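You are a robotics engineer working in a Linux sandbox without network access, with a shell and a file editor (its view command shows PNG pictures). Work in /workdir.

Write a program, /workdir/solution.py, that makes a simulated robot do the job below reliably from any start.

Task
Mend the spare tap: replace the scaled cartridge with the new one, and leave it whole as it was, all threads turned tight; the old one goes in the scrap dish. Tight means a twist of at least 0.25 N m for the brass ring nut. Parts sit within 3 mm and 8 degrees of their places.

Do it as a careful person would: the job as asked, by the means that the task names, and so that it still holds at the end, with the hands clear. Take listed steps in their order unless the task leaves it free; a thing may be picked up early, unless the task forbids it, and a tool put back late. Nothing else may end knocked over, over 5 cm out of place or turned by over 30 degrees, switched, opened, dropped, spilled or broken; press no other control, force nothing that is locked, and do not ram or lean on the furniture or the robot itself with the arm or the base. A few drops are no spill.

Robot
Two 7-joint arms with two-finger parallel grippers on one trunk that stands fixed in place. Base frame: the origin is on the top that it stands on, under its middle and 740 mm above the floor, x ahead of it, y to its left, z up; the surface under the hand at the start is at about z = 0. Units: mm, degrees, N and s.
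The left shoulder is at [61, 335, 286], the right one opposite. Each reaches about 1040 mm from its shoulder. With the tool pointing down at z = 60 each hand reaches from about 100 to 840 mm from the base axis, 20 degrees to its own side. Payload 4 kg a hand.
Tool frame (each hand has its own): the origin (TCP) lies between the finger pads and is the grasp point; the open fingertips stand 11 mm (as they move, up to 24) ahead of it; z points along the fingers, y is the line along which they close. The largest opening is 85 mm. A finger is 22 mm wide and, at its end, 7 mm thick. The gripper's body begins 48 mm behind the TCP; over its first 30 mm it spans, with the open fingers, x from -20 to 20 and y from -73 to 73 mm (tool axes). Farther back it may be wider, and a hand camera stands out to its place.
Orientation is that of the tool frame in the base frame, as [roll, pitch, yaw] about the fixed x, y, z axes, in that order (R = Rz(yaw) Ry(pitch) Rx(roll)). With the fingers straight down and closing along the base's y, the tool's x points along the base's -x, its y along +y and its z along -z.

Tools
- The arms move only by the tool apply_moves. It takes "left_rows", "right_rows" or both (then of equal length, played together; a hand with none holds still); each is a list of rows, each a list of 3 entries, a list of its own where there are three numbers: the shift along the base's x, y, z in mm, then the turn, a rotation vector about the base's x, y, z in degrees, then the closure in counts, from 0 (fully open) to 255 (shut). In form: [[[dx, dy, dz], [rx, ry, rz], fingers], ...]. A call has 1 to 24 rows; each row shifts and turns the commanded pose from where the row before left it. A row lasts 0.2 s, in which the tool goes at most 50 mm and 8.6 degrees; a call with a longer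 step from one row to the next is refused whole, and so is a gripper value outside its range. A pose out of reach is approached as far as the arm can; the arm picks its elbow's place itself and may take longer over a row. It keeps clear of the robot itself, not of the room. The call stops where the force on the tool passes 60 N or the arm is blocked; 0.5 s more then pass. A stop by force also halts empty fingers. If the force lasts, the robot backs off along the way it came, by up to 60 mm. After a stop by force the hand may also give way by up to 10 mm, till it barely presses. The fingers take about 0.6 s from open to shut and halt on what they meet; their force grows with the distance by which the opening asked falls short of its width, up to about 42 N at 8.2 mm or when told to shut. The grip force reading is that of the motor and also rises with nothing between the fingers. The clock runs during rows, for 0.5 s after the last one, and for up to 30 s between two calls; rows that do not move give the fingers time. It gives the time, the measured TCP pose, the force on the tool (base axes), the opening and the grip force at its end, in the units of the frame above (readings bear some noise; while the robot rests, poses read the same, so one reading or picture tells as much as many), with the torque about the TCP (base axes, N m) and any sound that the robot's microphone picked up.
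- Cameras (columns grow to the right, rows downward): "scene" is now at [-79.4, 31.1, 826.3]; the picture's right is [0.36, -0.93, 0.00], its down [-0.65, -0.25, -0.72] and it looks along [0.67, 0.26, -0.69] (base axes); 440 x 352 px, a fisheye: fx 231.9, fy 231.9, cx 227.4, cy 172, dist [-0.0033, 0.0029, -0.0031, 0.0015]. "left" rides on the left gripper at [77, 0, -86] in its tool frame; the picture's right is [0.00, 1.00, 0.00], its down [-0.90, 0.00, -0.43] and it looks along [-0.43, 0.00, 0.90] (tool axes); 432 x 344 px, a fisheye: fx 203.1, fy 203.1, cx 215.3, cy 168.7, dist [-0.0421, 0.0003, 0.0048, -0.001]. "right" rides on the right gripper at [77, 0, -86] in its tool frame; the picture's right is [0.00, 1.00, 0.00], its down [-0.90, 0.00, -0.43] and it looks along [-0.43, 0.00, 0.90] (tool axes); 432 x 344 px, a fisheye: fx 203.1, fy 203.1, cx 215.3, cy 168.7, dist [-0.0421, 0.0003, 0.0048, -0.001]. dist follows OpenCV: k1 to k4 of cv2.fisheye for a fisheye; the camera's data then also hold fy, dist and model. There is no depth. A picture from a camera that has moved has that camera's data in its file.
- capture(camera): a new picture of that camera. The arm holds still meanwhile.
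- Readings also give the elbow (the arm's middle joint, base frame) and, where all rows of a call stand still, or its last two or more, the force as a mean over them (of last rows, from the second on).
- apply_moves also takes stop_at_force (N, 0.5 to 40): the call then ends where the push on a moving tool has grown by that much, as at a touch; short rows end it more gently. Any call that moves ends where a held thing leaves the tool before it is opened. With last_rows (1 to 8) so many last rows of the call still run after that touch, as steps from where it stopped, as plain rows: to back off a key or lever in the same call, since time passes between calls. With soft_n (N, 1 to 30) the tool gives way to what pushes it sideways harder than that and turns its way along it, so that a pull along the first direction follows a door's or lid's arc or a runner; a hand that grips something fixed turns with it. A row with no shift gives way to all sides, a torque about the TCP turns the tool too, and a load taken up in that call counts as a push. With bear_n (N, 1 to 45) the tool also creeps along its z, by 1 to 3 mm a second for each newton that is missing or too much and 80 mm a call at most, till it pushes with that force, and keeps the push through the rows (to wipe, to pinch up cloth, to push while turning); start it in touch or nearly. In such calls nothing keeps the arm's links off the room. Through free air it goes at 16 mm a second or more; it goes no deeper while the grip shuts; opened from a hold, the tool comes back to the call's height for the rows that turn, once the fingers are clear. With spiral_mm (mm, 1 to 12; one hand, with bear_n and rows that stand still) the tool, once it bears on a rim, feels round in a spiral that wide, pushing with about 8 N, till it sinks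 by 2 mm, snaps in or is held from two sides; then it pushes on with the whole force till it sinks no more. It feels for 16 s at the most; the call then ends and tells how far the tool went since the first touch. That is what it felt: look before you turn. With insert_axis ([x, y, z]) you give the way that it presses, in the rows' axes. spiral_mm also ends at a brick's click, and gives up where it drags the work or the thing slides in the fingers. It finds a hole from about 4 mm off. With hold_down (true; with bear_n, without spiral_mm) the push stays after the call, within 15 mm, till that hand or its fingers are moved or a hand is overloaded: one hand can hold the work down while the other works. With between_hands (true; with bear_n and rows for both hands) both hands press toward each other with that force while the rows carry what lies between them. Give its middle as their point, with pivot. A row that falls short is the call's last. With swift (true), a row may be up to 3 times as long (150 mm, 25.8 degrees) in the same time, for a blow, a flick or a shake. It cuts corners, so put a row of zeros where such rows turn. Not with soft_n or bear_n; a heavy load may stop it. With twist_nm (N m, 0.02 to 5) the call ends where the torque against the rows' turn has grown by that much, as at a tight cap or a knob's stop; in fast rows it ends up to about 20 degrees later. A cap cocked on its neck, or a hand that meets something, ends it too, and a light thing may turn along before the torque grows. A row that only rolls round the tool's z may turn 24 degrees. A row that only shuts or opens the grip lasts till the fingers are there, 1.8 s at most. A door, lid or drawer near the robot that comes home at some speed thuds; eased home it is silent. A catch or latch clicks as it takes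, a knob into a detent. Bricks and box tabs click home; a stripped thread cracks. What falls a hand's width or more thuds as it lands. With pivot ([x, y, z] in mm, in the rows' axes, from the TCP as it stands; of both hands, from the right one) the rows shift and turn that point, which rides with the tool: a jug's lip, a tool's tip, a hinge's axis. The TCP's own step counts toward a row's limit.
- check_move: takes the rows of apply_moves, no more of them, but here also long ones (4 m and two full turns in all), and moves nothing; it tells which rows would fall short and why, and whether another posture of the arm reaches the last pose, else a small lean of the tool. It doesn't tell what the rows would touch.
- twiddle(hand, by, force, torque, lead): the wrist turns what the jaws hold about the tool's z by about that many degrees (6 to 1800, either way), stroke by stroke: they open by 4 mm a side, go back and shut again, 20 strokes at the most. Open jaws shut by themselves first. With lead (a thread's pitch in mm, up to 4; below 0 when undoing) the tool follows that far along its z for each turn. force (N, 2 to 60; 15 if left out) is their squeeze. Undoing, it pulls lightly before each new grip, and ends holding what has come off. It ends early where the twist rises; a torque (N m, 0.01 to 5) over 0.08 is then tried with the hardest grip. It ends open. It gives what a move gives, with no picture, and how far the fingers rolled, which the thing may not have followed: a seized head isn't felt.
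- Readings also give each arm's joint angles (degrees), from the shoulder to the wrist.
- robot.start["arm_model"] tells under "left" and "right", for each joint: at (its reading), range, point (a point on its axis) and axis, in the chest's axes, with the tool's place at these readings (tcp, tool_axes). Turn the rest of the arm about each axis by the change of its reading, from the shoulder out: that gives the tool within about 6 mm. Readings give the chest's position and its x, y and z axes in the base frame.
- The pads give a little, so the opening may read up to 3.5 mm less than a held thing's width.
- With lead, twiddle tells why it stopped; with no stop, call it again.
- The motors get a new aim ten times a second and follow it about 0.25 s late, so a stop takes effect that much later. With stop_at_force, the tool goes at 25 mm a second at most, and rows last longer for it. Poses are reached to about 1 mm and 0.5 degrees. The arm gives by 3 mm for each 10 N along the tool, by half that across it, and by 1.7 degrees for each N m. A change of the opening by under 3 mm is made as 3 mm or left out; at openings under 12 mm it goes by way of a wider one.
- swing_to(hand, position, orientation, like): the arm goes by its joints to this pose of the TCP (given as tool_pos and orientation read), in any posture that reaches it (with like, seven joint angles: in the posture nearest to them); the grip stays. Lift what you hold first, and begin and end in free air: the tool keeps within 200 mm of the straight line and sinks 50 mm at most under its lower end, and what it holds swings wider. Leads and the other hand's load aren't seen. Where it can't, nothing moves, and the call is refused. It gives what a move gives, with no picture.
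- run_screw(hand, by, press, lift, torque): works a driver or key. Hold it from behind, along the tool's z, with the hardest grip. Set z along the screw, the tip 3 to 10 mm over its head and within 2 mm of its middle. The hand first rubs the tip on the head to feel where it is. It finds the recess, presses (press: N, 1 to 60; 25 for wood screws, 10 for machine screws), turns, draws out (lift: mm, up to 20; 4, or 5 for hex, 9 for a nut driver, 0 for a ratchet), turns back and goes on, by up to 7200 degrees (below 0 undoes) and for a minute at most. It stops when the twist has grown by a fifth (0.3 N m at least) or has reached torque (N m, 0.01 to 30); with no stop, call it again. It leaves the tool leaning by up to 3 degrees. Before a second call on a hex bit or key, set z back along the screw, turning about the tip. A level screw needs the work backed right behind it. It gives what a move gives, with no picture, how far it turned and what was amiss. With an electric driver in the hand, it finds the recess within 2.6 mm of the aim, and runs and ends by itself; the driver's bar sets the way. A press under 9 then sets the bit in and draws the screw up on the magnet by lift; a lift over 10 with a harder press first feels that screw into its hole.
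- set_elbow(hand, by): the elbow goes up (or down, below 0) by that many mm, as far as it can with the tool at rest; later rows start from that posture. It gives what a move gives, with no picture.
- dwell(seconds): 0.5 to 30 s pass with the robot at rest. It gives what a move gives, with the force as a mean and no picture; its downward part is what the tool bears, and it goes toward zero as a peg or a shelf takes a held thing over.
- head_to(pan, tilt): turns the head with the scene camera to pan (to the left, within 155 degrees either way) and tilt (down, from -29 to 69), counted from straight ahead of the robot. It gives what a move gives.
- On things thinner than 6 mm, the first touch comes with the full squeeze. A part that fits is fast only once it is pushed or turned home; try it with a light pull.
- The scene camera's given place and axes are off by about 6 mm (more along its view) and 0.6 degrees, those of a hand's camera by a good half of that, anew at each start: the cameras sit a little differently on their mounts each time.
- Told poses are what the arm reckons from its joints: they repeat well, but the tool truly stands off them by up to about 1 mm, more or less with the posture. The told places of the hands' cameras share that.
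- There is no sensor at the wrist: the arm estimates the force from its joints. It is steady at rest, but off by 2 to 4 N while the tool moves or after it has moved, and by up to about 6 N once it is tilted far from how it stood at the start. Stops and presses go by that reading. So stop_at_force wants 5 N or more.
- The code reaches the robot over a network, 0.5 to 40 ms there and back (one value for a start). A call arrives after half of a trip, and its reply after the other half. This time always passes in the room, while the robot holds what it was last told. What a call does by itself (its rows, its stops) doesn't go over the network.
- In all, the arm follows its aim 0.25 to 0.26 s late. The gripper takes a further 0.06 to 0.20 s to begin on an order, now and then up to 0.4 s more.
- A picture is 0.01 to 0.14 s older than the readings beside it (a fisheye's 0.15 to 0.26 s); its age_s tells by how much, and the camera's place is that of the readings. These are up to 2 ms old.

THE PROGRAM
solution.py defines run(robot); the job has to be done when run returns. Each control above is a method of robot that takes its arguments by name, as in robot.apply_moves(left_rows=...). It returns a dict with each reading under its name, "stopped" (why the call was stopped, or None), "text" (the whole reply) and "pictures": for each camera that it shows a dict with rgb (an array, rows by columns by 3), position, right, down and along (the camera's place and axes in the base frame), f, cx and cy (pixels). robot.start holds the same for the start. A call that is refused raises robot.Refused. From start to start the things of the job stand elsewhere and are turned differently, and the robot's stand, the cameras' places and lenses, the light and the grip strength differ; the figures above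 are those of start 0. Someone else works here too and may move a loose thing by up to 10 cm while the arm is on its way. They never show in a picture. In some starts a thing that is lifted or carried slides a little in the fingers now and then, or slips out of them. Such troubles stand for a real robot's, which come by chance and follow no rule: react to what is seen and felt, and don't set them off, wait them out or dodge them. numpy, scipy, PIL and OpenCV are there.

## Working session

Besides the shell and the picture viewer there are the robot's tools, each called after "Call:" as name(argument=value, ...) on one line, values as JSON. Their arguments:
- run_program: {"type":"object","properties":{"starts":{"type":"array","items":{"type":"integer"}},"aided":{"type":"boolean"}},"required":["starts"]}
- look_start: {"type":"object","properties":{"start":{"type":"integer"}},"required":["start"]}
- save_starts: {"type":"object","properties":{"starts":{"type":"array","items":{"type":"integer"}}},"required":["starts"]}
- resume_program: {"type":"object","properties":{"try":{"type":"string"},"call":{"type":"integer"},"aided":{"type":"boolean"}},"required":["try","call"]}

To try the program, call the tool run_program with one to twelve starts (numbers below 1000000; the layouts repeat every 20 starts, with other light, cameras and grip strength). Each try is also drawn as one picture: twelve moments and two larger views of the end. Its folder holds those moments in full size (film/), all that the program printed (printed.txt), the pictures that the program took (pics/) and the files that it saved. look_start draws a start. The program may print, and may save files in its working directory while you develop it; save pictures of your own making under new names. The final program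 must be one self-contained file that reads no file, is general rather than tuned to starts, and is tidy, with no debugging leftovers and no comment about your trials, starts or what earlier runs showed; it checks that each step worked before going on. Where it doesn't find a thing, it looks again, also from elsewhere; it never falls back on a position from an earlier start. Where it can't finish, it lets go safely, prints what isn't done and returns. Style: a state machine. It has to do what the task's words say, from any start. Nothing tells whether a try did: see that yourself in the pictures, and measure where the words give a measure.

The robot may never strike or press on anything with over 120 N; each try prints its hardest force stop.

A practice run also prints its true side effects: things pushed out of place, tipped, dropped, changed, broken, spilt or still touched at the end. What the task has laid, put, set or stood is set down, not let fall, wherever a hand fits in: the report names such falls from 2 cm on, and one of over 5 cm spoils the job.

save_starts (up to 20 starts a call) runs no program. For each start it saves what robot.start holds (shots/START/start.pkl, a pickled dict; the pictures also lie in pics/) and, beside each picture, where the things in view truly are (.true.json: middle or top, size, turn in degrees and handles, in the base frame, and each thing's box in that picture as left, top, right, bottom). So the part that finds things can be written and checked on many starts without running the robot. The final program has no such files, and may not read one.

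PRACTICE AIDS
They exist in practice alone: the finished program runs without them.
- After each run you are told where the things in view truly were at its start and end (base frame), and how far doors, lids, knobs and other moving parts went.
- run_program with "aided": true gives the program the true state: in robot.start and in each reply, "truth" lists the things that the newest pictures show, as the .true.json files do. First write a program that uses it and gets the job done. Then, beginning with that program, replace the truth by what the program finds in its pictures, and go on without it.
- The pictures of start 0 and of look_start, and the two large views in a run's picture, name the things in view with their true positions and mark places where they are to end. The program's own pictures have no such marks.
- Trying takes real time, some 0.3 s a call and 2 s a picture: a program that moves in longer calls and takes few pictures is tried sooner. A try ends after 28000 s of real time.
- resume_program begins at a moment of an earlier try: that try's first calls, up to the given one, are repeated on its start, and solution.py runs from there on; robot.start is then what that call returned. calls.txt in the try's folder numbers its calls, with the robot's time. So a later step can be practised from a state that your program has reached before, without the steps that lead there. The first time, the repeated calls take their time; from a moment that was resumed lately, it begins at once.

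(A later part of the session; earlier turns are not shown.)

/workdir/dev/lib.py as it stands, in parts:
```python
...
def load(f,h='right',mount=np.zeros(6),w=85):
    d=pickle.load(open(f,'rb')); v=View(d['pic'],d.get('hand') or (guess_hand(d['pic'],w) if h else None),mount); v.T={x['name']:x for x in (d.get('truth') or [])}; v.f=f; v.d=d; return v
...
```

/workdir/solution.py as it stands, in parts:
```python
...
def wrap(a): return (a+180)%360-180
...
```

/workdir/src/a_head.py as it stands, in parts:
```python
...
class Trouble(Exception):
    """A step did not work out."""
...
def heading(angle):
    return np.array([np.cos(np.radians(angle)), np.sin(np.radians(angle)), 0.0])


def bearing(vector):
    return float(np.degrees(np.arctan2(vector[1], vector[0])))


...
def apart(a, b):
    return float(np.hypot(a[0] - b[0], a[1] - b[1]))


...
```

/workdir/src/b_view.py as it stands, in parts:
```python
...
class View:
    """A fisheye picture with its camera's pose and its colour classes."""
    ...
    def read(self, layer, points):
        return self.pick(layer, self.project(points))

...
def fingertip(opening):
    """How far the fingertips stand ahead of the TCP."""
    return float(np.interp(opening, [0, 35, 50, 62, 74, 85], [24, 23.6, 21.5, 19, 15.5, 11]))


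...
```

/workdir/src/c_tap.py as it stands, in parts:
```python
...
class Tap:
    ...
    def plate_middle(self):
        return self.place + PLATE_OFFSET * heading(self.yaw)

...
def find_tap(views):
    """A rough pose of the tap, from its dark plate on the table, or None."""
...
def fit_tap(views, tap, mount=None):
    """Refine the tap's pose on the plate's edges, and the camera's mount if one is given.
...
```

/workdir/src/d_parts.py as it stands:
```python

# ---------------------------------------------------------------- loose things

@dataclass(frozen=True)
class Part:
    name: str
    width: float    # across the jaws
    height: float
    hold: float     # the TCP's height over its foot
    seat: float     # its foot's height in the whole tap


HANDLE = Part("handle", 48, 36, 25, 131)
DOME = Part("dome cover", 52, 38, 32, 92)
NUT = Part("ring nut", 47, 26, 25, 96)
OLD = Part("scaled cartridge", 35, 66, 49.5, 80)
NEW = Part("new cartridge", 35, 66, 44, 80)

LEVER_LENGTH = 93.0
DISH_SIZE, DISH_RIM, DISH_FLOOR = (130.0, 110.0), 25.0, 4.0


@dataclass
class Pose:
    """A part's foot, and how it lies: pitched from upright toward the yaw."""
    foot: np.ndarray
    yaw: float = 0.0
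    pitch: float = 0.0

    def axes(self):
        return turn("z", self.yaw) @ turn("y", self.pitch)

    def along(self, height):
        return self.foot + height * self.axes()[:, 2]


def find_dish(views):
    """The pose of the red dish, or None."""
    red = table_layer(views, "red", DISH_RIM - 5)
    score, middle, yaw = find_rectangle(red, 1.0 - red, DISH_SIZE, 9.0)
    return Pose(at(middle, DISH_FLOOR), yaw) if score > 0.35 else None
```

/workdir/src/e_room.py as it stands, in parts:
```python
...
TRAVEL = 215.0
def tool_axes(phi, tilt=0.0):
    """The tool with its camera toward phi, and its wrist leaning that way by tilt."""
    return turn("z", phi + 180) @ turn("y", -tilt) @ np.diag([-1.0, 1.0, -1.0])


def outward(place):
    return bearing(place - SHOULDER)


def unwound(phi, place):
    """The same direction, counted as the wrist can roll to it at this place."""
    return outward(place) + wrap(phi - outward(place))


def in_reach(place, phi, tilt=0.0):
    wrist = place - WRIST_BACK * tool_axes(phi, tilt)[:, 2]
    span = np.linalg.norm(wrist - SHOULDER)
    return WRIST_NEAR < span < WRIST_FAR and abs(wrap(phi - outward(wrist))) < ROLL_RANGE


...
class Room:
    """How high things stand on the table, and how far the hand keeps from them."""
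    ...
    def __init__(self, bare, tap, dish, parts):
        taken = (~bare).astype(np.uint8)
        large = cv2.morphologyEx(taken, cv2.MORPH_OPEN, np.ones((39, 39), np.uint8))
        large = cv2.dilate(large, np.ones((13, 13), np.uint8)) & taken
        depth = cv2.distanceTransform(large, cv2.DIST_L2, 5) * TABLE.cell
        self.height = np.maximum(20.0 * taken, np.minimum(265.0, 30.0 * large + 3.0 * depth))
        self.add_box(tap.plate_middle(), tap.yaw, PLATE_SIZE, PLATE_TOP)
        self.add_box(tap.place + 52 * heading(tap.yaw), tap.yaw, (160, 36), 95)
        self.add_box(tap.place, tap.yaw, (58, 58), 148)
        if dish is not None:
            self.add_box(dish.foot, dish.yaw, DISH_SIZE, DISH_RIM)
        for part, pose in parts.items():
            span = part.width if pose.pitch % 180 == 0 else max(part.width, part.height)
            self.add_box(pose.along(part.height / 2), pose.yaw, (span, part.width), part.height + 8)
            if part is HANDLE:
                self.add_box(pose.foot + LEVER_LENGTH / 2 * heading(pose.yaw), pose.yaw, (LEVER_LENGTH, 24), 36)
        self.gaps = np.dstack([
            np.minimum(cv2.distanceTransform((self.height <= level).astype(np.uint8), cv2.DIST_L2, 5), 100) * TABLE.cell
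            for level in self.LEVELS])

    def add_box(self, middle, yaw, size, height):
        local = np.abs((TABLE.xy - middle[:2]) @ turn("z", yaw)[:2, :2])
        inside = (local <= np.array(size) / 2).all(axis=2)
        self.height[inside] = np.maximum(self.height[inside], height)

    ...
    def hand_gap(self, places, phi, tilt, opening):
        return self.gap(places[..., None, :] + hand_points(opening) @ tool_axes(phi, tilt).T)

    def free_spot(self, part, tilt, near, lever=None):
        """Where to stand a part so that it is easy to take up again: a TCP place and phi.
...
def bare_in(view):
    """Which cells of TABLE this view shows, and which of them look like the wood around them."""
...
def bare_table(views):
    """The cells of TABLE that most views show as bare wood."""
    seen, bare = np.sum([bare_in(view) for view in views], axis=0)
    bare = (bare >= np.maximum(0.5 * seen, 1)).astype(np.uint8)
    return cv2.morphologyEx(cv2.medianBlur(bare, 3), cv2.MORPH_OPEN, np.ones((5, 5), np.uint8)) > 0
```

View /workdir/pics/a.png

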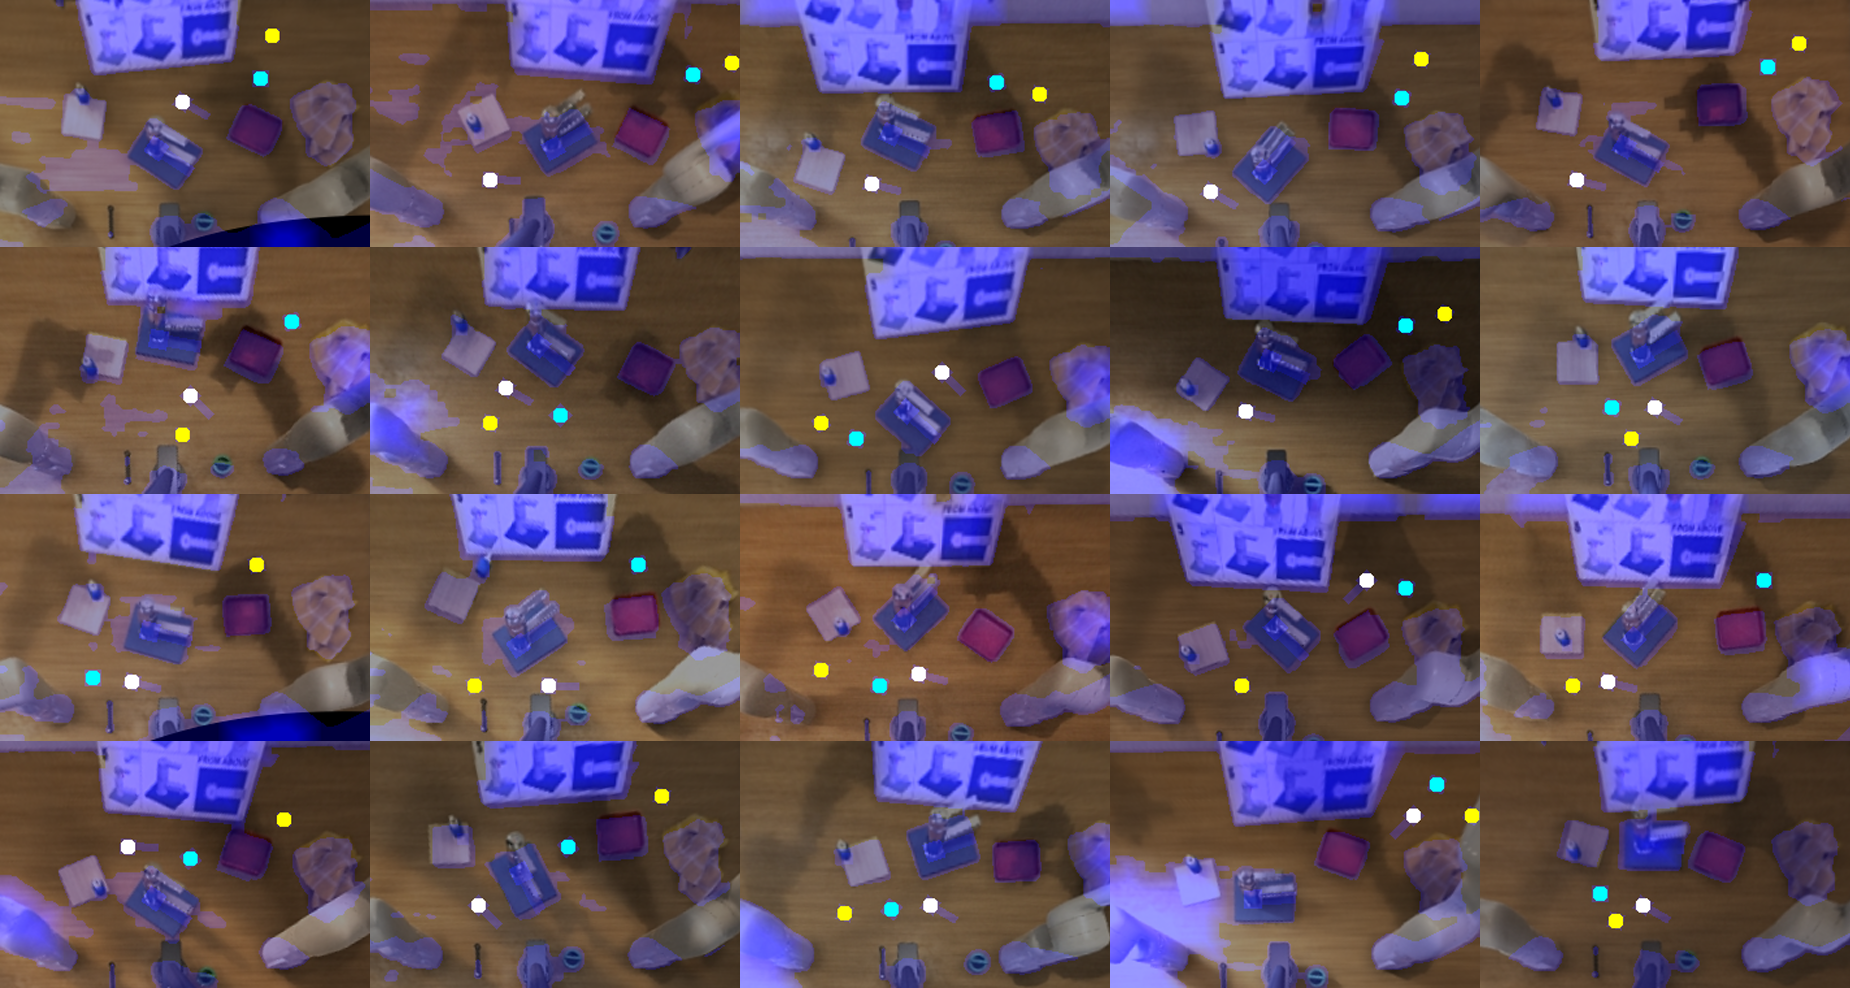

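```bash
cd /workdir && python3 - <<'EOF'
s=open('src/e_room.py').read()
s=s.replace('''        self.add_box(tap.plate_middle(), tap.yaw, PLATE_SIZE, PLATE_TOP)
''','''        self.height[:, [0, -1]] = self.height[[0, -1]] = 265.0
        self.add_box(tap.plate_middle(), tap.yaw, PLATE_SIZE, PLATE_TOP)
''')
open('src/e_room.py','w').write(s)
s=open('src/d_parts.py').read()
a=s.index('@dataclass(frozen=True)'); b=s.index('LEVER_LENGTH =')
s=s[:a]+'''@dataclass(frozen=True)
class Part:
    name: str
    width: float    # across the jaws
    height: float
    hold: float     # the TCP's height over its foot
    seat: float     # its foot's height in the whole tap
    entered: float  # with its foot below this height it has found its way on
    crown: float    # the height, in the whole tap, at which the fingertips meet it
    span: float     # their opening for that


HANDLE = Part("handle", 48, 36, 25, 131, 142, 154, 14)
DOME = Part("dome cover", 52, 38, 32, 92, 108, 128.5, 36)
NUT = Part("ring nut", 47, 26, 25, 96, 112, 122, 30)
OLD = Part("scaled cartridge", 35, 66, 49.5, 80, 96, 146, 0)
NEW = Part("new cartridge", 35, 66, 44, 80, 96, 146, 0)

THREAD_PITCH, THREAD_LENGTH = 1.5, 4.5
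'''+s[b:]
open('src/d_parts.py','w').write(s)
EOF
cat > src/f_hand.py <<'EOF'

# ---------------------------------------------------------------- the hand

class Dropped(Trouble):
    """The part has left the fingers."""


class Hand:
    """The right arm: it moves, grips, feels, listens and looks."""

    def __init__(self, robot):
        self.robot = robot
        self.mount = np.zeros(6)
        self.closure = 0
        self.load = None
        self.sounds = ""
        self.tilt = 0.0
        self.phi = outward(np.array(robot.start["right_tool_pos"])) + robot.start["right_joint angles"][6]
        self.take_in(robot.start)

    def take_in(self, reply):
        self.place, self.axes, self.opening = hand_state(reply, "right")
        self.phi += wrap(bearing(self.axes[:, 1]) + 90 - self.phi)
        self.twist = reply["right_ft_torque"][2]
        self.sounds += " ".join(line for line in reply.get("text", "").splitlines() if "heard" in line)

    def play(self, steps, **guard):
        """Run (shift, turn) steps.  Tells whether a guard stopped them."""
        rows = [[list(map(float, shift)), list(map(float, spin)), self.closure] for shift, spin in steps]
        for first in range(0, len(rows), 24):
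            batch = rows[first:first + 24]
            reply = self.robot.apply_moves(right_rows=batch, **guard)
            self.phi += sum(row[1][2] for row in batch) / 2
            self.take_in(reply)
            stopped = reply["stopped"] or ""
            if self.load and (self.opening < 4 or "left the tool" in stopped):
                part, self.load = self.load, None
                raise Dropped(f"the {part.name} slipped out of the fingers")
            if stopped and not guard:
                raise Trouble(f"the arm was stopped: {stopped}")
            if stopped:
                return True
        return False

    def rest(self, rows=2, **guard):
        return self.play([(np.zeros(3), np.zeros(3))] * rows, **guard)

    def nudge(self, rise, step=4.0, **guard):
        count = int(np.ceil(abs(rise) / step))
        return self.play([(UP * rise / count, np.zeros(3))] * count, **guard)

    def roll(self, angle, step=8.0, **guard):
        """Turn about the tool's own axis; positive is anticlockwise from above."""
        count = max(1, int(np.ceil(abs(angle) / step)))
        return self.play([(np.zeros(3), UP * angle / count)] * count, **guard)

    def go(self, place, phi=None, tilt=None, step=40.0, settle=2, **guard):
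        """Go straight to a pose, from free air."""
        phi = self.phi if phi is None else phi
        tilt = self.tilt if tilt is None else tilt
        was = -np.degrees(np.arcsin(self.axes[:, 2] @ heading(self.phi)))
        count = int(np.ceil(max(np.linalg.norm(place - self.place) / step, np.hypot(phi - self.phi, tilt - was) / 7.5, 1)))
        frames = [self.axes] + [tool_axes(self.phi + (phi - self.phi) * share, was + (tilt - was) * share)
                                for share in np.arange(1, count + 1) / count]
        steps = [((place - self.place) / count, Rotation.from_matrix(after @ before.T).as_rotvec(degrees=True))
                 for before, after in zip(frames, frames[1:])]
        self.tilt = tilt
        if self.play(steps + [(np.zeros(3), np.zeros(3))] * settle, **guard):
            return True
        if np.linalg.norm(place - self.place) > 8:
            raise Trouble("the arm cannot reach its aim")
        return False

    def go_exactly(self, place, phi=None, tilt=None):
        for _ in range(3):
            self.go(place, phi, tilt)
            if apart(place, self.place) < 0.35:
                break

    def rise(self, z=TRAVEL):
        if self.place[2] < z - 3:
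            self.go(at(self.place, z), step=25.0, settle=0)

    def travel(self, place, phi, tilt=0.0):
        """Go to a pose over the top of everything on the table."""
        self.rise()
        self.go(at(place, max(place[2], TRAVEL)), unwound(phi, place), tilt)
        if place[2] < TRAVEL:
            self.go(place, step=25.0)

    def lower(self, z, step=2.0, force=6.0):
        """Go down to z, or until something holds the hand up there.  Tells whether it did."""
        last = np.inf
        while self.place[2] > z + 0.5:
            if not self.nudge(z - self.place[2], step, stop_at_force=force):
                return False
            if self.place[2] > last - 1.5:
                return True
            last = self.place[2]
        return last < np.inf

    def open(self, width):
        self.load = None
        self.closure = int(np.clip(round(3 * (85.1 - width)), 0, 255))
        self.rest(1)

    def grip(self, part):
        self.closure = 255
        self.rest(1)
        if abs(self.opening - part.width) > 4:
            raise Trouble(f"the fingers did not close on the {part.name}")

    def look(self):
        picture = self.robot.capture(camera="right")["pictures"]["right"]
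        return View(picture, (self.place, self.axes, self.opening), self.mount)


def hand_state(reply, side):
    axes = Rotation.from_euler("xyz", reply[side + "_orientation"], degrees=True).as_matrix()
    return np.array(reply[side + "_tool_pos"], float), axes, reply[side + "_grip_width"]

EOF
cat > src/g_job.py <<'EOF'

# ---------------------------------------------------------------- the job

REBUILD = [NEW, NUT, DOME, HANDLE]
LEFT_REST = np.array([260.0, 570.0, 400.0])
LOOKOUTS = [((250, 0, 350), 170), ((330, 190, 330), 170), ((330, -230, 350), 120), ((330, 0, 330), 10)]
TIGHT = 0.5     # N m
MOST_TROUBLES = 6


class Job:
    """The state machine.  Each state is a method that returns the next one."""

    def __init__(self, robot):
        self.robot, self.hand = robot, Hand(robot)
        self.stack = [OLD, NUT, DOME, HANDLE]
        self.scrapped = False
        self.loose = {}
        self.part = None
        self.lever = 180.0
        self.upright_tilt = 0.0
        self.views, self.bare, self.tap, self.dish = [], None, None, None
        self.troubles = {}

    def run(self):
        state = self.clear_view
        while state:
            try:
                state = state()
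            except (Trouble, self.robot.Refused) as trouble:
                print(f"{state.__name__}: {trouble}")
                stage = (self.part, self.scrapped)
                self.troubles[stage] = self.troubles.get(stage, 0) + 1
                state = self.recover if self.troubles[stage] <= MOST_TROUBLES else self.give_up

    # ------------------------------------------------------------ states

    def clear_view(self):
        """Note what the start shows, and take the left arm out of the way."""
        start = self.robot.start
        self.views = [View(start["pictures"]["scene"])]
        self.views += [View(start["pictures"][side], hand_state(start, side)) for side in ("left", "right")]
        shift = LEFT_REST - start["left_tool_pos"]
        self.robot.apply_moves(left_rows=[[(shift / 16).tolist(), [0, 0, 0], 0]] * 16)
        return self.survey

    def survey(self):
        """Find the tap, the dish and the new cartridge before anything is undone."""
        for place, phi in LOOKOUTS:
            self.hand.travel(np.array(place, float), phi)
            view = self.hand.look()
            self.views.append(view)
            self.tap = find_tap([view]) or self.tap
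            self.dish = find_dish([view]) or self.dish
            pose = find_part(view, NEW, None)
            if pose:
                self.loose[NEW] = pose
            if self.tap and self.dish and NEW in self.loose:
                return self.calibrate
        raise Trouble("the tap, the dish and the new cartridge are not all to be seen")

    def calibrate(self):
        """Look at the tap from several sides, to learn how the camera sits on the hand."""
        views = []
        for z, side in ((330, 90), (TRAVEL, 100), (TRAVEL, 10), (TRAVEL, -80), (330, -30)):
            self.hand.travel(at(self.tap.place, z), outward(self.tap.place) + side)
            views.append(self.hand.look())
        tap, mount = fit_tap(views, find_tap(views) or self.tap, np.zeros(6))
        if tap is None or any(fit is not None and apart(fit.place, tap.place) > 1.5
                              for fit, _ in (fit_tap([view], tap) for view in views)):
            raise Trouble("the views of the tap do not agree")
        self.tap, self.hand.mount = tap, mount
        self.bare = bare_table(self.views + views)
        return self.choose

    def choose(self):
        """Pick the next step from what the tap holds."""
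        if OLD in self.stack:
            self.part = self.stack[-1]
            return self.take_off
        if self.scrapped and self.stack == REBUILD:
            return self.inspect
        self.part = REBUILD[len(self.stack)] if self.scrapped else OLD
        return self.fetch

    def take_off(self):
        hand, part = self.hand, self.part
        self.grip_on_tap(part, part.seat)
        if part is NUT:
            self.unscrew()
        if hand.nudge(16, 3.0, stop_at_force=22):
            raise Trouble(f"the {part.name} does not come off")
        hand.grip(part)
        hand.load = self.stack.pop()
        self.lever, self.upright_tilt = self.tap.yaw - hand.phi, 0.0
        hand.rise()
        return self.scrap if part is OLD else self.park

    def park(self):
        """Stand the held part on a free place of the table."""
        hand, part = self.hand, self.part
        for _ in range(4):
            spot, phi = self.room().free_spot(part, self.upright_tilt, self.tap.place,
                                              self.lever if part is HANDLE else None)
            hand.travel(at(spot, TRAVEL), phi, self.upright_tilt)
            seen, bare = bare_in(hand.look())
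            near = seen & (np.linalg.norm(TABLE.xy - spot[:2], axis=2) < part.width / 2 + 12)
            if (near & ~bare).sum() < 12:
                break
            self.bare &= ~(near & ~bare)
        self.set_down(spot)
        self.loose[part] = Pose(at(spot, 0), hand.phi + self.lever)
        hand.rise()
        return self.choose

    def scrap(self):
        """Stand the old cartridge in the dish."""
        hand = self.hand
        for z in (TRAVEL, TRAVEL, 125, 125):
            spot, phi, tilt = self.dish_spot()
            if z == TRAVEL:
                hand.travel(at(spot, z), phi, tilt)
            else:
                hand.go(at(spot, z), unwound(phi, spot), tilt)
            was, self.dish = self.dish, find_dish([hand.look()]) or self.seek(lambda view: find_dish([view]), "dish")
            if z < TRAVEL and apart(was.foot, self.dish.foot) < 10:
                break
        else:
            raise Trouble("the dish does not stay in its place")
        self.set_down(spot)
        self.scrapped = True
        hand.rise()
        return self.choose

    def fetch(self):
        """Take a loose part up from the table."""
        hand, part = self.hand, self.part
        pose = self.loose[part]
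        for _ in range(5):
            grip, phi, tilt, second = self.plan_grip(part, pose)
            hand.open(min(part.width + 30, 85))
            hand.travel(at(grip, TRAVEL), phi, tilt)
            planned = pose
            for z in (part.height + 45, grip[2], None):
                pose = self.loose[part] = self.locate(part, pose)
                if apart(pose.foot, planned.foot) > 10 or pose.pitch != planned.pitch:
                    break
                aim = at(grip + pose.foot - planned.foot, hand.place[2])
                if z is None:
                    hand.go_exactly(aim)
                    return self.take_up(pose, second)
                if z > grip[2]:
                    hand.go(at(aim, z))
                else:
                    hand.go(aim)
                    if hand.lower(z, 5.0, 7.0):
                        break
                    hand.rest()
            hand.rise()
        raise Trouble(f"the fingers cannot get round the {part.name}")

    def take_up(self, pose, second):
        hand, part = self.hand, self.part
        hand.grip(part)
        if second:
            hand.open(part.width + 16)
            hand.roll(second, 15.0)
            hand.grip(part)
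        hand.load = part
        del self.loose[part]
        self.lever, self.upright_tilt = pose.yaw - hand.phi, hand.tilt
        hand.rise()
        if part is OLD:
            return self.scrap
        return self.park if hand.tilt or second is None else self.offer

    def offer(self):
        """Lower the held part onto the tap until it rests there."""
        hand, part = self.hand, self.part
        over = (104 if part is NEW else 146) + part.hold + 12
        self.over_tap(over, self.tap.yaw - self.lever if part is HANDLE else self.tap.yaw + 180)
        forward = heading(hand.phi)
        for offset in (0, 2, -2, 4, -4, 6, -6):
            hand.go_exactly(at(self.tap.place + offset * forward, hand.place[2]))
            hand.lower(part.seat + part.hold - 4)
            if hand.place[2] - part.hold < part.entered:
                break
            hand.nudge(5)
            hand.rest()
        else:
            raise Trouble(f"the {part.name} does not go on")
        hand.open(part.width + 14)
        self.stack.append(part)
        return self.screw if part is NUT else self.press

    def screw(self):
        """Run the nut down its thread and tighten it."""
        hand = self.hand
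        turned, stops = 0.0, 0
        for _ in range(12):
            lift = max(THREAD_LENGTH - THREAD_PITCH * turned / 360, 0)
            self.regrip_nut(lift, 90)
            hand.nudge(-1.5)
            before = hand.phi
            stops = stops + 1 if hand.roll(-180 if stops == 0 else -40, 8.0 if stops == 0 else 3.0, twist_nm=TIGHT) else 0
            turned += before - hand.phi
            if stops == 2:
                hand.open(NUT.width + 14)
                return self.press
        raise Trouble("the ring nut does not get tight")

    def press(self):
        """Feel with the fingertips that the part is home, and push it there if it snaps on."""
        hand, part = self.hand, self.part
        home = part.crown + fingertip(part.span)
        hand.rise(home + 14)
        hand.open(part.span)
        hand.go_exactly(at(self.tap.place, home + 12))
        hand.lower(home - 6)
        if part in (DOME, HANDLE):
            hand.rest(12, bear_n=32)
            hand.nudge(14)
            hand.rest()
            hand.lower(home - 6)
        error = hand.place[2] - home
        hand.nudge(14)
        hand.rise()
        if abs(error) > 3:
            raise Trouble(f"the {part.name} is not home")
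        return self.choose

    def inspect(self):
        self.hand.open(85)
        self.hand.travel(at(self.tap.place, 330), self.tap.yaw + 180)
        print("The tap is mended.")

    def recover(self):
        if self.hand.load:
            self.hand.rise()
            return self.park
        self.hand.open(max(self.hand.opening, 70))
        self.hand.rise()
        return self.choose if self.bare is not None else self.survey

    def give_up(self):
        print("Not done.")

    # ------------------------------------------------------------ steps that states share

    def room(self, without=None):
        return Room(self.bare, self.tap, self.dish, {part: pose for part, pose in self.loose.items() if part is not without})

    def seek(self, find, name):
        """Look over the table from several places."""
        for place, phi in LOOKOUTS:
            self.hand.travel(np.array(place, float), phi, self.hand.tilt if self.hand.load else 0.0)
            found = find(self.hand.look())
            if found:
                return found
        raise Trouble(f"the {name} is not to be seen")

    def locate(self, part, expected):
        return (find_part(self.hand.look(), part, expected)
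                or self.seek(lambda view: find_part(view, part, None), part.name))

    def tap_moved(self):
        """Look at the tap again.  Tells how far it is from where it was thought to be."""
        def find(view):
            rough = find_tap([view])
            return rough and fit_tap([view], rough)[0]

        view = self.hand.look()
        was, self.tap = self.tap, fit_tap([view], self.tap)[0] or find(view) or self.seek(find, "tap")
        return apart(was.place, self.tap.place) + abs(wrap(was.yaw - self.tap.yaw)) / 2

    def over_tap(self, z, phi):
        facing = phi - self.tap.yaw
        for _ in range(4):
            self.hand.travel(at(self.tap.place, TRAVEL), self.tap.yaw + facing)
            if self.tap_moved() < 5:
                self.hand.go(at(self.tap.place, z))
                if self.tap_moved() < 2:
                    return
        raise Trouble("the tap does not stay in its place")

    def grip_on_tap(self, part, foot):
        hand = self.hand
        hand.open(part.width + 24)
        self.over_tap(foot + part.height + 32, self.tap.yaw + 180)
        if hand.lower(foot + part.hold, 5.0, 7.0):
            raise Trouble(f"the fingers cannot get round the {part.name}")
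        hand.rest()
        if self.tap_moved() > 4:
            raise Trouble("the tap has moved")
        hand.go_exactly(at(self.tap.place, foot + part.hold))
        hand.grip(part)

    def regrip_nut(self, lift, side):
        hand = self.hand
        hand.open(NUT.width + 13)
        hand.roll(outward(self.tap.place) + side - hand.phi, 15.0)
        hand.rest()
        hand.go_exactly(at(self.tap.place, NUT.seat + NUT.hold + lift))
        hand.grip(NUT)

    def unscrew(self):
        """Half a turn at a time, until the nut follows a light pull."""
        hand = self.hand
        for stroke in range(12):
            self.regrip_nut(min(stroke * THREAD_PITCH / 2, THREAD_LENGTH), -90)
            hand.roll(180)
            z = hand.place[2]
            hand.nudge(4)
            hand.rest()
            if hand.place[2] > z + 2.8:
                return
            hand.nudge(-4)
        raise Trouble("the ring nut does not come free")

    def set_down(self, spot):
        """Lower the held part until it stands, and let go."""
        hand = self.hand
        hand.go(at(spot, spot[2] + 30), step=25.0)
        if not hand.lower(spot[2] - 10) or hand.place[2] > spot[2] + 18:
            raise Trouble(f"the {self.part.name} finds no footing")
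        hand.open(self.part.width + 18)

    def dish_spot(self):
        """A TCP pose that stands the old cartridge in the dish, as upright as the arm allows."""
        away = heading(outward(self.dish.foot))
        for lean in (0, 8, 16, 24):
            for shift in (0, 15):
                spot = self.dish.foot + shift * away + OLD.hold * UP
                if in_reach(spot, bearing(away), lean) and in_reach(at(spot, TRAVEL), bearing(away), lean):
                    return spot, bearing(away), float(lean)
        raise Trouble("the dish is out of reach")

    def plan_grip(self, part, pose):
        """The TCP's place, phi and tilt, and the roll to a second grip that centres the part."""
        room, grip = self.room(without=part), pose.along(part.hold)
        opening = min(part.width + 30, 85)

        def worth(phi, tilt):
            if not (in_reach(grip, phi, tilt) and in_reach(at(grip, TRAVEL), phi, tilt)):
                return -np.inf
            return min(room.hand_gap(grip, phi, tilt, opening), 30) - 0.02 * abs(wrap(phi - outward(grip)))

        if part is HANDLE:
            direct = [(worth(pose.yaw + 180, 0), pose.yaw + 180, 0.0)]
            phis = pose.yaw + np.array([0, 20, -20, 40, -40, 180, 160, 200, 140, 220])
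        else:
            phis = outward(grip) + np.arange(-135.0, 136.0, 15.0)
            direct = [(min(worth(phis[i], 0), worth(phis[i + 6], 0), worth(phis[i + 3], 0) + 5), phis[i], 90.0)
                      for i in range(len(phis) - 6)]
        score, phi, second = max(direct)
        if score > 5:
            return grip, phi, 0.0, second
        score, phi, tilt = max((worth(phi, tilt) - 0.3 * abs(tilt), phi, tilt)
                               for phi in phis for tilt in (0.0, -10.0, 10.0, -20.0, 20.0, -30.0, 30.0))
        if score == -np.inf:
            raise Trouble(f"the {part.name} is out of reach")
        return grip, phi, tilt, None


def run(robot):
    Job(robot).run()
EOF
cat > dev/tail.py <<'EOF'

# ======== DEV
import pickle as _pk, time as _tm
_TN={HANDLE:'mixer handle',DOME:'chrome dome cover',NUT:'brass ring nut',OLD:'scaled cartridge',NEW:'new cartridge'}
_S=dict(meta=[],state='',truth={},job=None,t0=_tm.time(),n=0)
def _log(*a):
    with open('log.txt','a') as f: print(*a,file=f)
def _name(part,T):
    key={HANDLE:'handle',DOME:'dome',NUT:'nut',OLD:'scaled',NEW:'new cart'}[part]
    return next((T[k] for k in T if key in k and 'goal' not in k and 'centre' in T[k]),None)
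class _Robot:
    def __init__(s,r): s.r=r; s.start=r.start; s.Refused=r.Refused
    def __getattr__(s,k): return getattr(s.r,k)
    def apply_moves(s,**k):
        r=s.r.apply_moves(**k); _S['n']+=1
        if 'right_rows' in k:
            rows=k['right_rows']; d=np.sum([x[0] for x in rows],0); a=np.sum([x[1] for x in rows],0)
            ex=[l for l in r['text'].split('\n') if not l.startswith(('clock','left_','right_','chest','head')) and 'joints allow' not in l and 'as much as' not in l]
            _log(f"{_S['n']} {r['clock']:.0f} {_S['state']} d{np.round(d,1).tolist()} a{a[2]:.0f} g{rows[0][2]}",{x:y for x,y in k.items() if x!='right_rows'} or '','p',r['right_tool_pos'],'F',r['right_contact_force'],'Tz',r['right_ft_torque'][2],'w',r['right_grip_width'],'j7',r['right_joint angles'][6],'STOP' if r['stopped'] else '',ex or '')
        return r
    def capture(s,camera):
        r=s.r.capture(camera=camera); _S['n']+=1; j=_S['job']; h=j.hand
        T={x['name']:x for x in r.get('truth') or []}; _S['truth']=T
        _S['meta'].append(dict(pic=r['pictures'][camera],truth=r.get('truth'),hand=(h.place,h.axes,h.opening) if camera=='right' else None,mount=h.mount,state=_S['state'],part=j.part and j.part.name,load=h.load and h.load.name,tap=j.tap and (j.tap.place,j.tap.yaw),n=_S['n']))
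        m=_S['meta'].pop(); _pk.dump(m,open(f"v{_S['n']:03d}_{_S['state'].replace(':','_')}.pkl",'wb'))
        if h.load and _name(h.load,T):
            t=_name(h.load,T); c=np.array(t['centre'])-(34.5*heading(t['yaw']) if h.load is HANDLE else 0)
            _log('   INHAND',h.load.name,'rel',np.round((c-h.place)@h.axes-[0,0,h.load.hold-h.load.height/2],1).tolist(),'tilt',t['tilt'],'yaw',round(wrap(t['yaw']-h.phi)),'z',h.place[2])
        return r
def _true_pose(part):
    t=_name(part,_S['truth'])
    if not t: return None
    c=np.array(t['centre'],float)-(34.5*heading(t['yaw']) if part is HANDLE else 0)
    if t['tilt']>20: _log('   LYING',t)
    return Pose(at(c,t['foot_top_z'][0]),t['yaw'])
if 'find_part' not in globals():
    def find_part(view,part,near): return _true_pose(part)
for _k in 'clear_view survey calibrate choose take_off park scrap fetch offer screw press inspect recover give_up'.split():
    def _wrap(f,k):
        def g(self,*a):
            _S['state']=k+':'+(self.part.name.split()[0] if self.part else ''); return f(self,*a)
        g.__name__=k; return g
    if hasattr(Job,_k): setattr(Job,_k,_wrap(getattr(Job,_k),_k))
_rise=Hand.rise
def _rise2(self,z=TRAVEL):
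    low=self.place[2]<z-20
    if self.load and low: self.rest(); self.look()
    _rise(self,z)
    if low and (self.load or _S['state'].startswith(('park','scrap','press'))): self.rest(); self.look()
if DEV_EXTRA: Hand.rise=_rise2
_tm0=Job.tap_moved
def _tm1(self):
    d=_tm0(self); T=_S['truth'].get('spare mixer tap')
    _log('   TAP moved',round(d,2),np.round(self.tap.place[:2],1).tolist(),T and np.round((self.tap.place-np.array(T['centre'])+35*heading(T['yaw']))[:2],1).tolist()); return d
Job.tap_moved=_tm1
def run(robot):
    j=Job(_Robot(robot)); _S['job']=j
    try: j.run()
    finally: print('real',round(_tm.time()-_S['t0']),'calls',_S['n'])
EOF
cat > dev/build.sh <<'EOF'
#!/bin/bash
# build.sh final | dev [extra]
cd /workdir
if [ "$1" = final ]; then cat src/[a-g]_*.py > solution.py
else (cat src/[a-g]_*.py; echo "DEV_EXTRA=${2:-0}"; cat dev/tail.py; [ -n "$3" ] && cat dev/$3) > solution.py; fi
python3 -c "import ast;ast.parse(open('solution.py').read())" && wc -l solution.py
EOF
chmod +x dev/build.sh; dev/build.sh dev 1; python3 -c "import solution"
```

```text
1020 solution.py
```

Call:
run_program(starts=[1], aided=true)

```text
start 1: the program ran to its end; ended at 762 s after 549 calls; force stops 0; side effects: none; picture: runs/017_start1/film.png
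truly, at the start (base frame, mm): spare mixer tap middle [279.0, -74.0, 52.0], turned -59.0 degrees; new cartridge middle [307.0, 182.0, 41.0], turned -118.0 degrees; chrome dome cover middle [261.0, -44.0, 111.0], turned -59.0 degrees; mixer handle middle [279.0, -74.0, 149.0], turned -59.0 degrees; scrap dish top [292.0, -314.0, 4.0], turned -117.0 degrees; spare tap leaflet middle [575.0, -144.0, 133.0], turned -94.0 degrees; scrap dish middle [292.0, -314.0, 13.0], turned -117.0 degrees; cartridge board middle [330.0, 160.0, 4.0], turned -64.0 degrees
truly, at the end (base frame, mm): spare mixer tap middle [279.0, -74.0, 52.0], turned -59.0 degrees; new cartridge middle [260.0, -45.0, 113.0], turned -107.0 degrees; chrome dome cover middle [260.0, -44.0, 111.0], turned 154.0 degrees; mixer handle middle [278.0, -73.0, 149.0], turned -59.0 degrees; scaled cartridge middle [287.0, -315.0, 37.0], turned -175.0 degrees; scrap dish top [292.0, -314.0, 4.0], turned -117.0 degrees; cartridge board middle [330.0, 160.0, 4.0], turned -64.0 degrees; spare tap leaflet middle [575.0, -144.0, 133.0], turned -94.0 degrees; scrap dish middle [292.0, -314.0, 13.0], turned -117.0 degrees; coarse filter middle [-15.0, -205.0, 30.0], turned -95.0 degrees; mill crank middle [-15.0, 75.0, 13.0], turned -178.0 degrees
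offer: the dome cover does not go on
press: the arm was stopped: stopped in row 2 (right hand): the held thing left the tool; the commanded pose is now the measured one
The tap is mended.
real 1338 calls 549
```

```bash
cd /workdir/runs/017_start1 && grep -c . log.txt && grep "INHAND\|TAP" log.txt | cut -c1-90 | awk '/TAP/{printf "%s ", $3; next} {print}' | head -50; awk '{print $3}' log.txt | grep ":" | uniq -c | tr '\n' ' '
```

```text
521
0.35 0.41 0.14    INHAND handle rel [1.1, -0.1, -0.0] tilt 0 yaw -180 z 172.0
   INHAND handle rel [1.0, 0.1, 0.3] tilt 0 yaw -180 z 215.3
   INHAND handle rel [0.2, 0.1, 0.0] tilt 0 yaw -179 z 215.0
0.5 0.55 0.61    INHAND dome cover rel [1.5, 0.4, 0.2] tilt 0 yaw 180 z 140.2
   INHAND dome cover rel [1.0, -0.6, 0.1] tilt 1 yaw 180 z 215.1
   INHAND dome cover rel [1.7, 0.0, 0.5] tilt 0 yaw 180 z 215.5
0.37 0.28 0.19    INHAND ring nut rel [0.8, -0.2, -0.9] tilt 0 yaw 153 z 145.1
   INHAND ring nut rel [0.5, 0.6, -0.6] tilt 1 yaw 152 z 215.4
   INHAND ring nut rel [0.3, -0.8, -0.6] tilt 1 yaw 153 z 215.4
0.69 0.33 0.28    INHAND scaled cartridge rel [0.3, -0.2, 0.2] tilt 0 yaw -180 z 145.7
   INHAND scaled cartridge rel [0.5, -0.3, 0.5] tilt 0 yaw -180 z 215.0
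   INHAND scaled cartridge rel [0.3, -0.2, 0.5] tilt 8 yaw -179 z 214.9
   INHAND scaled cartridge rel [0.3, -0.4, 0.8] tilt 8 yaw -179 z 215.2
   INHAND scaled cartridge rel [0.9, -0.8, 0.6] tilt 8 yaw -179 z 125.1
   INHAND new cartridge rel [0.4, -0.2, 0.1] tilt 0 yaw 132 z 52.1
   INHAND new cartridge rel [0.1, -0.7, 0.1] tilt 0 yaw 132 z 215.1
   INHAND new cartridge rel [0.8, -0.1, -0.5] tilt 0 yaw 132 z 214.5
0.2    INHAND new cartridge rel [1.0, -0.2, -0.2] tilt 0 yaw 132 z 160.8
0.12    INHAND ring nut rel [0.2, -0.7, 0.2] tilt 0 yaw 158 z 25.2
   INHAND ring nut rel [0.1, -0.6, -0.0] tilt 1 yaw 158 z 215.0
   INHAND ring nut rel [0.8, -0.2, 0.2] tilt 0 yaw 158 z 214.2
0.21    INHAND ring nut rel [0.2, 0.3, 0.3] tilt 0 yaw 158 z 183.3
0.07    INHAND dome cover rel [0.5, 0.2, 0.4] tilt 0 yaw 178 z 32.4
   INHAND dome cover rel [0.7, 0.5, 0.0] tilt 0 yaw 178 z 215.0
   INHAND dome cover rel [0.4, -0.1, 0.4] tilt 0 yaw 178 z 214.4
0.35    INHAND dome cover rel [0.5, 0.0, 0.4] tilt 0 yaw 178 z 190.4
0.42    INHAND dome cover rel [0.5, 0.1, -0.1] tilt 0 yaw 177 z 158.9
   INHAND dome cover rel [0.6, -0.2, -0.2] tilt 1 yaw 178 z 214.8
   INHAND dome cover rel [0.7, 0.4, -0.2] tilt 0 yaw 178 z 214.8
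   INHAND dome cover rel [0.5, -0.5, 0.2] tilt 1 yaw 178 z 215.2
   INHAND dome cover rel [0.2, -0.7, -0.1] tilt 1 yaw 178 z 214.9
   INHAND dome cover rel [-0.5, -0.2, 0.4] tilt 0 yaw 178 z 214.4
   INHAND dome cover rel [0.3, -0.4, 0.1] tilt 0 yaw 118 z 32.1
   INHAND dome cover rel [-0.6, -1.0, 0.5] tilt 1 yaw 118 z 215.5
   INHAND dome cover rel [-0.3, -0.9, -0.4] tilt 0 yaw 119 z 215.6
   INHAND dome cover rel [0.1, 0.2, -0.0] tilt 0 yaw 34 z 32.0
   INHAND dome cover rel [0.3, 0.4, 0.0] tilt 1 yaw 34 z 216.0
   INHAND dome cover rel [-0.0, -0.3, -0.5] tilt 0 yaw 33 z 214.5
0.28    INHAND dome cover rel [-0.3, -0.0, 0.1] tilt 0 yaw 33 z 190.1
0.34    INHAND handle rel [0.1, -0.3, -0.2] tilt 0 yaw 180 z 24.8
   INHAND handle rel [0.5, 0.3, 0.3] tilt 1 yaw 180 z 215.3
   INHAND handle rel [1.0, -0.4, -0.3] tilt 0 yaw -180 z 214.7
0.94    INHAND handle rel [0.7, 0.5, 0.2] tilt 1 yaw -180 z 183.2
0.91       1 survey:       5 calibrate:      14 take_off:handle       7 park:handle      12 take_off:dome       7 park:dome      93 take_off:ring       7 park:ring      12 take_off:scaled       9 scrap:scaled      15 fetch:new       7 offer:new       9 press:new      15 fetch:ring       9 offer:ring      61 screw:ring      11 press:ring      16 fetch:dome      42 offer:dome       3 recover:dome      11 park:dome      13 fetch:dome       7 park:dome      14 fetch:dome       7 offer:dome      10 press:dome       2 recover:dome      11 fetch:handle       8 offer:handle      16 press:handle       2 inspect:handle 
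```

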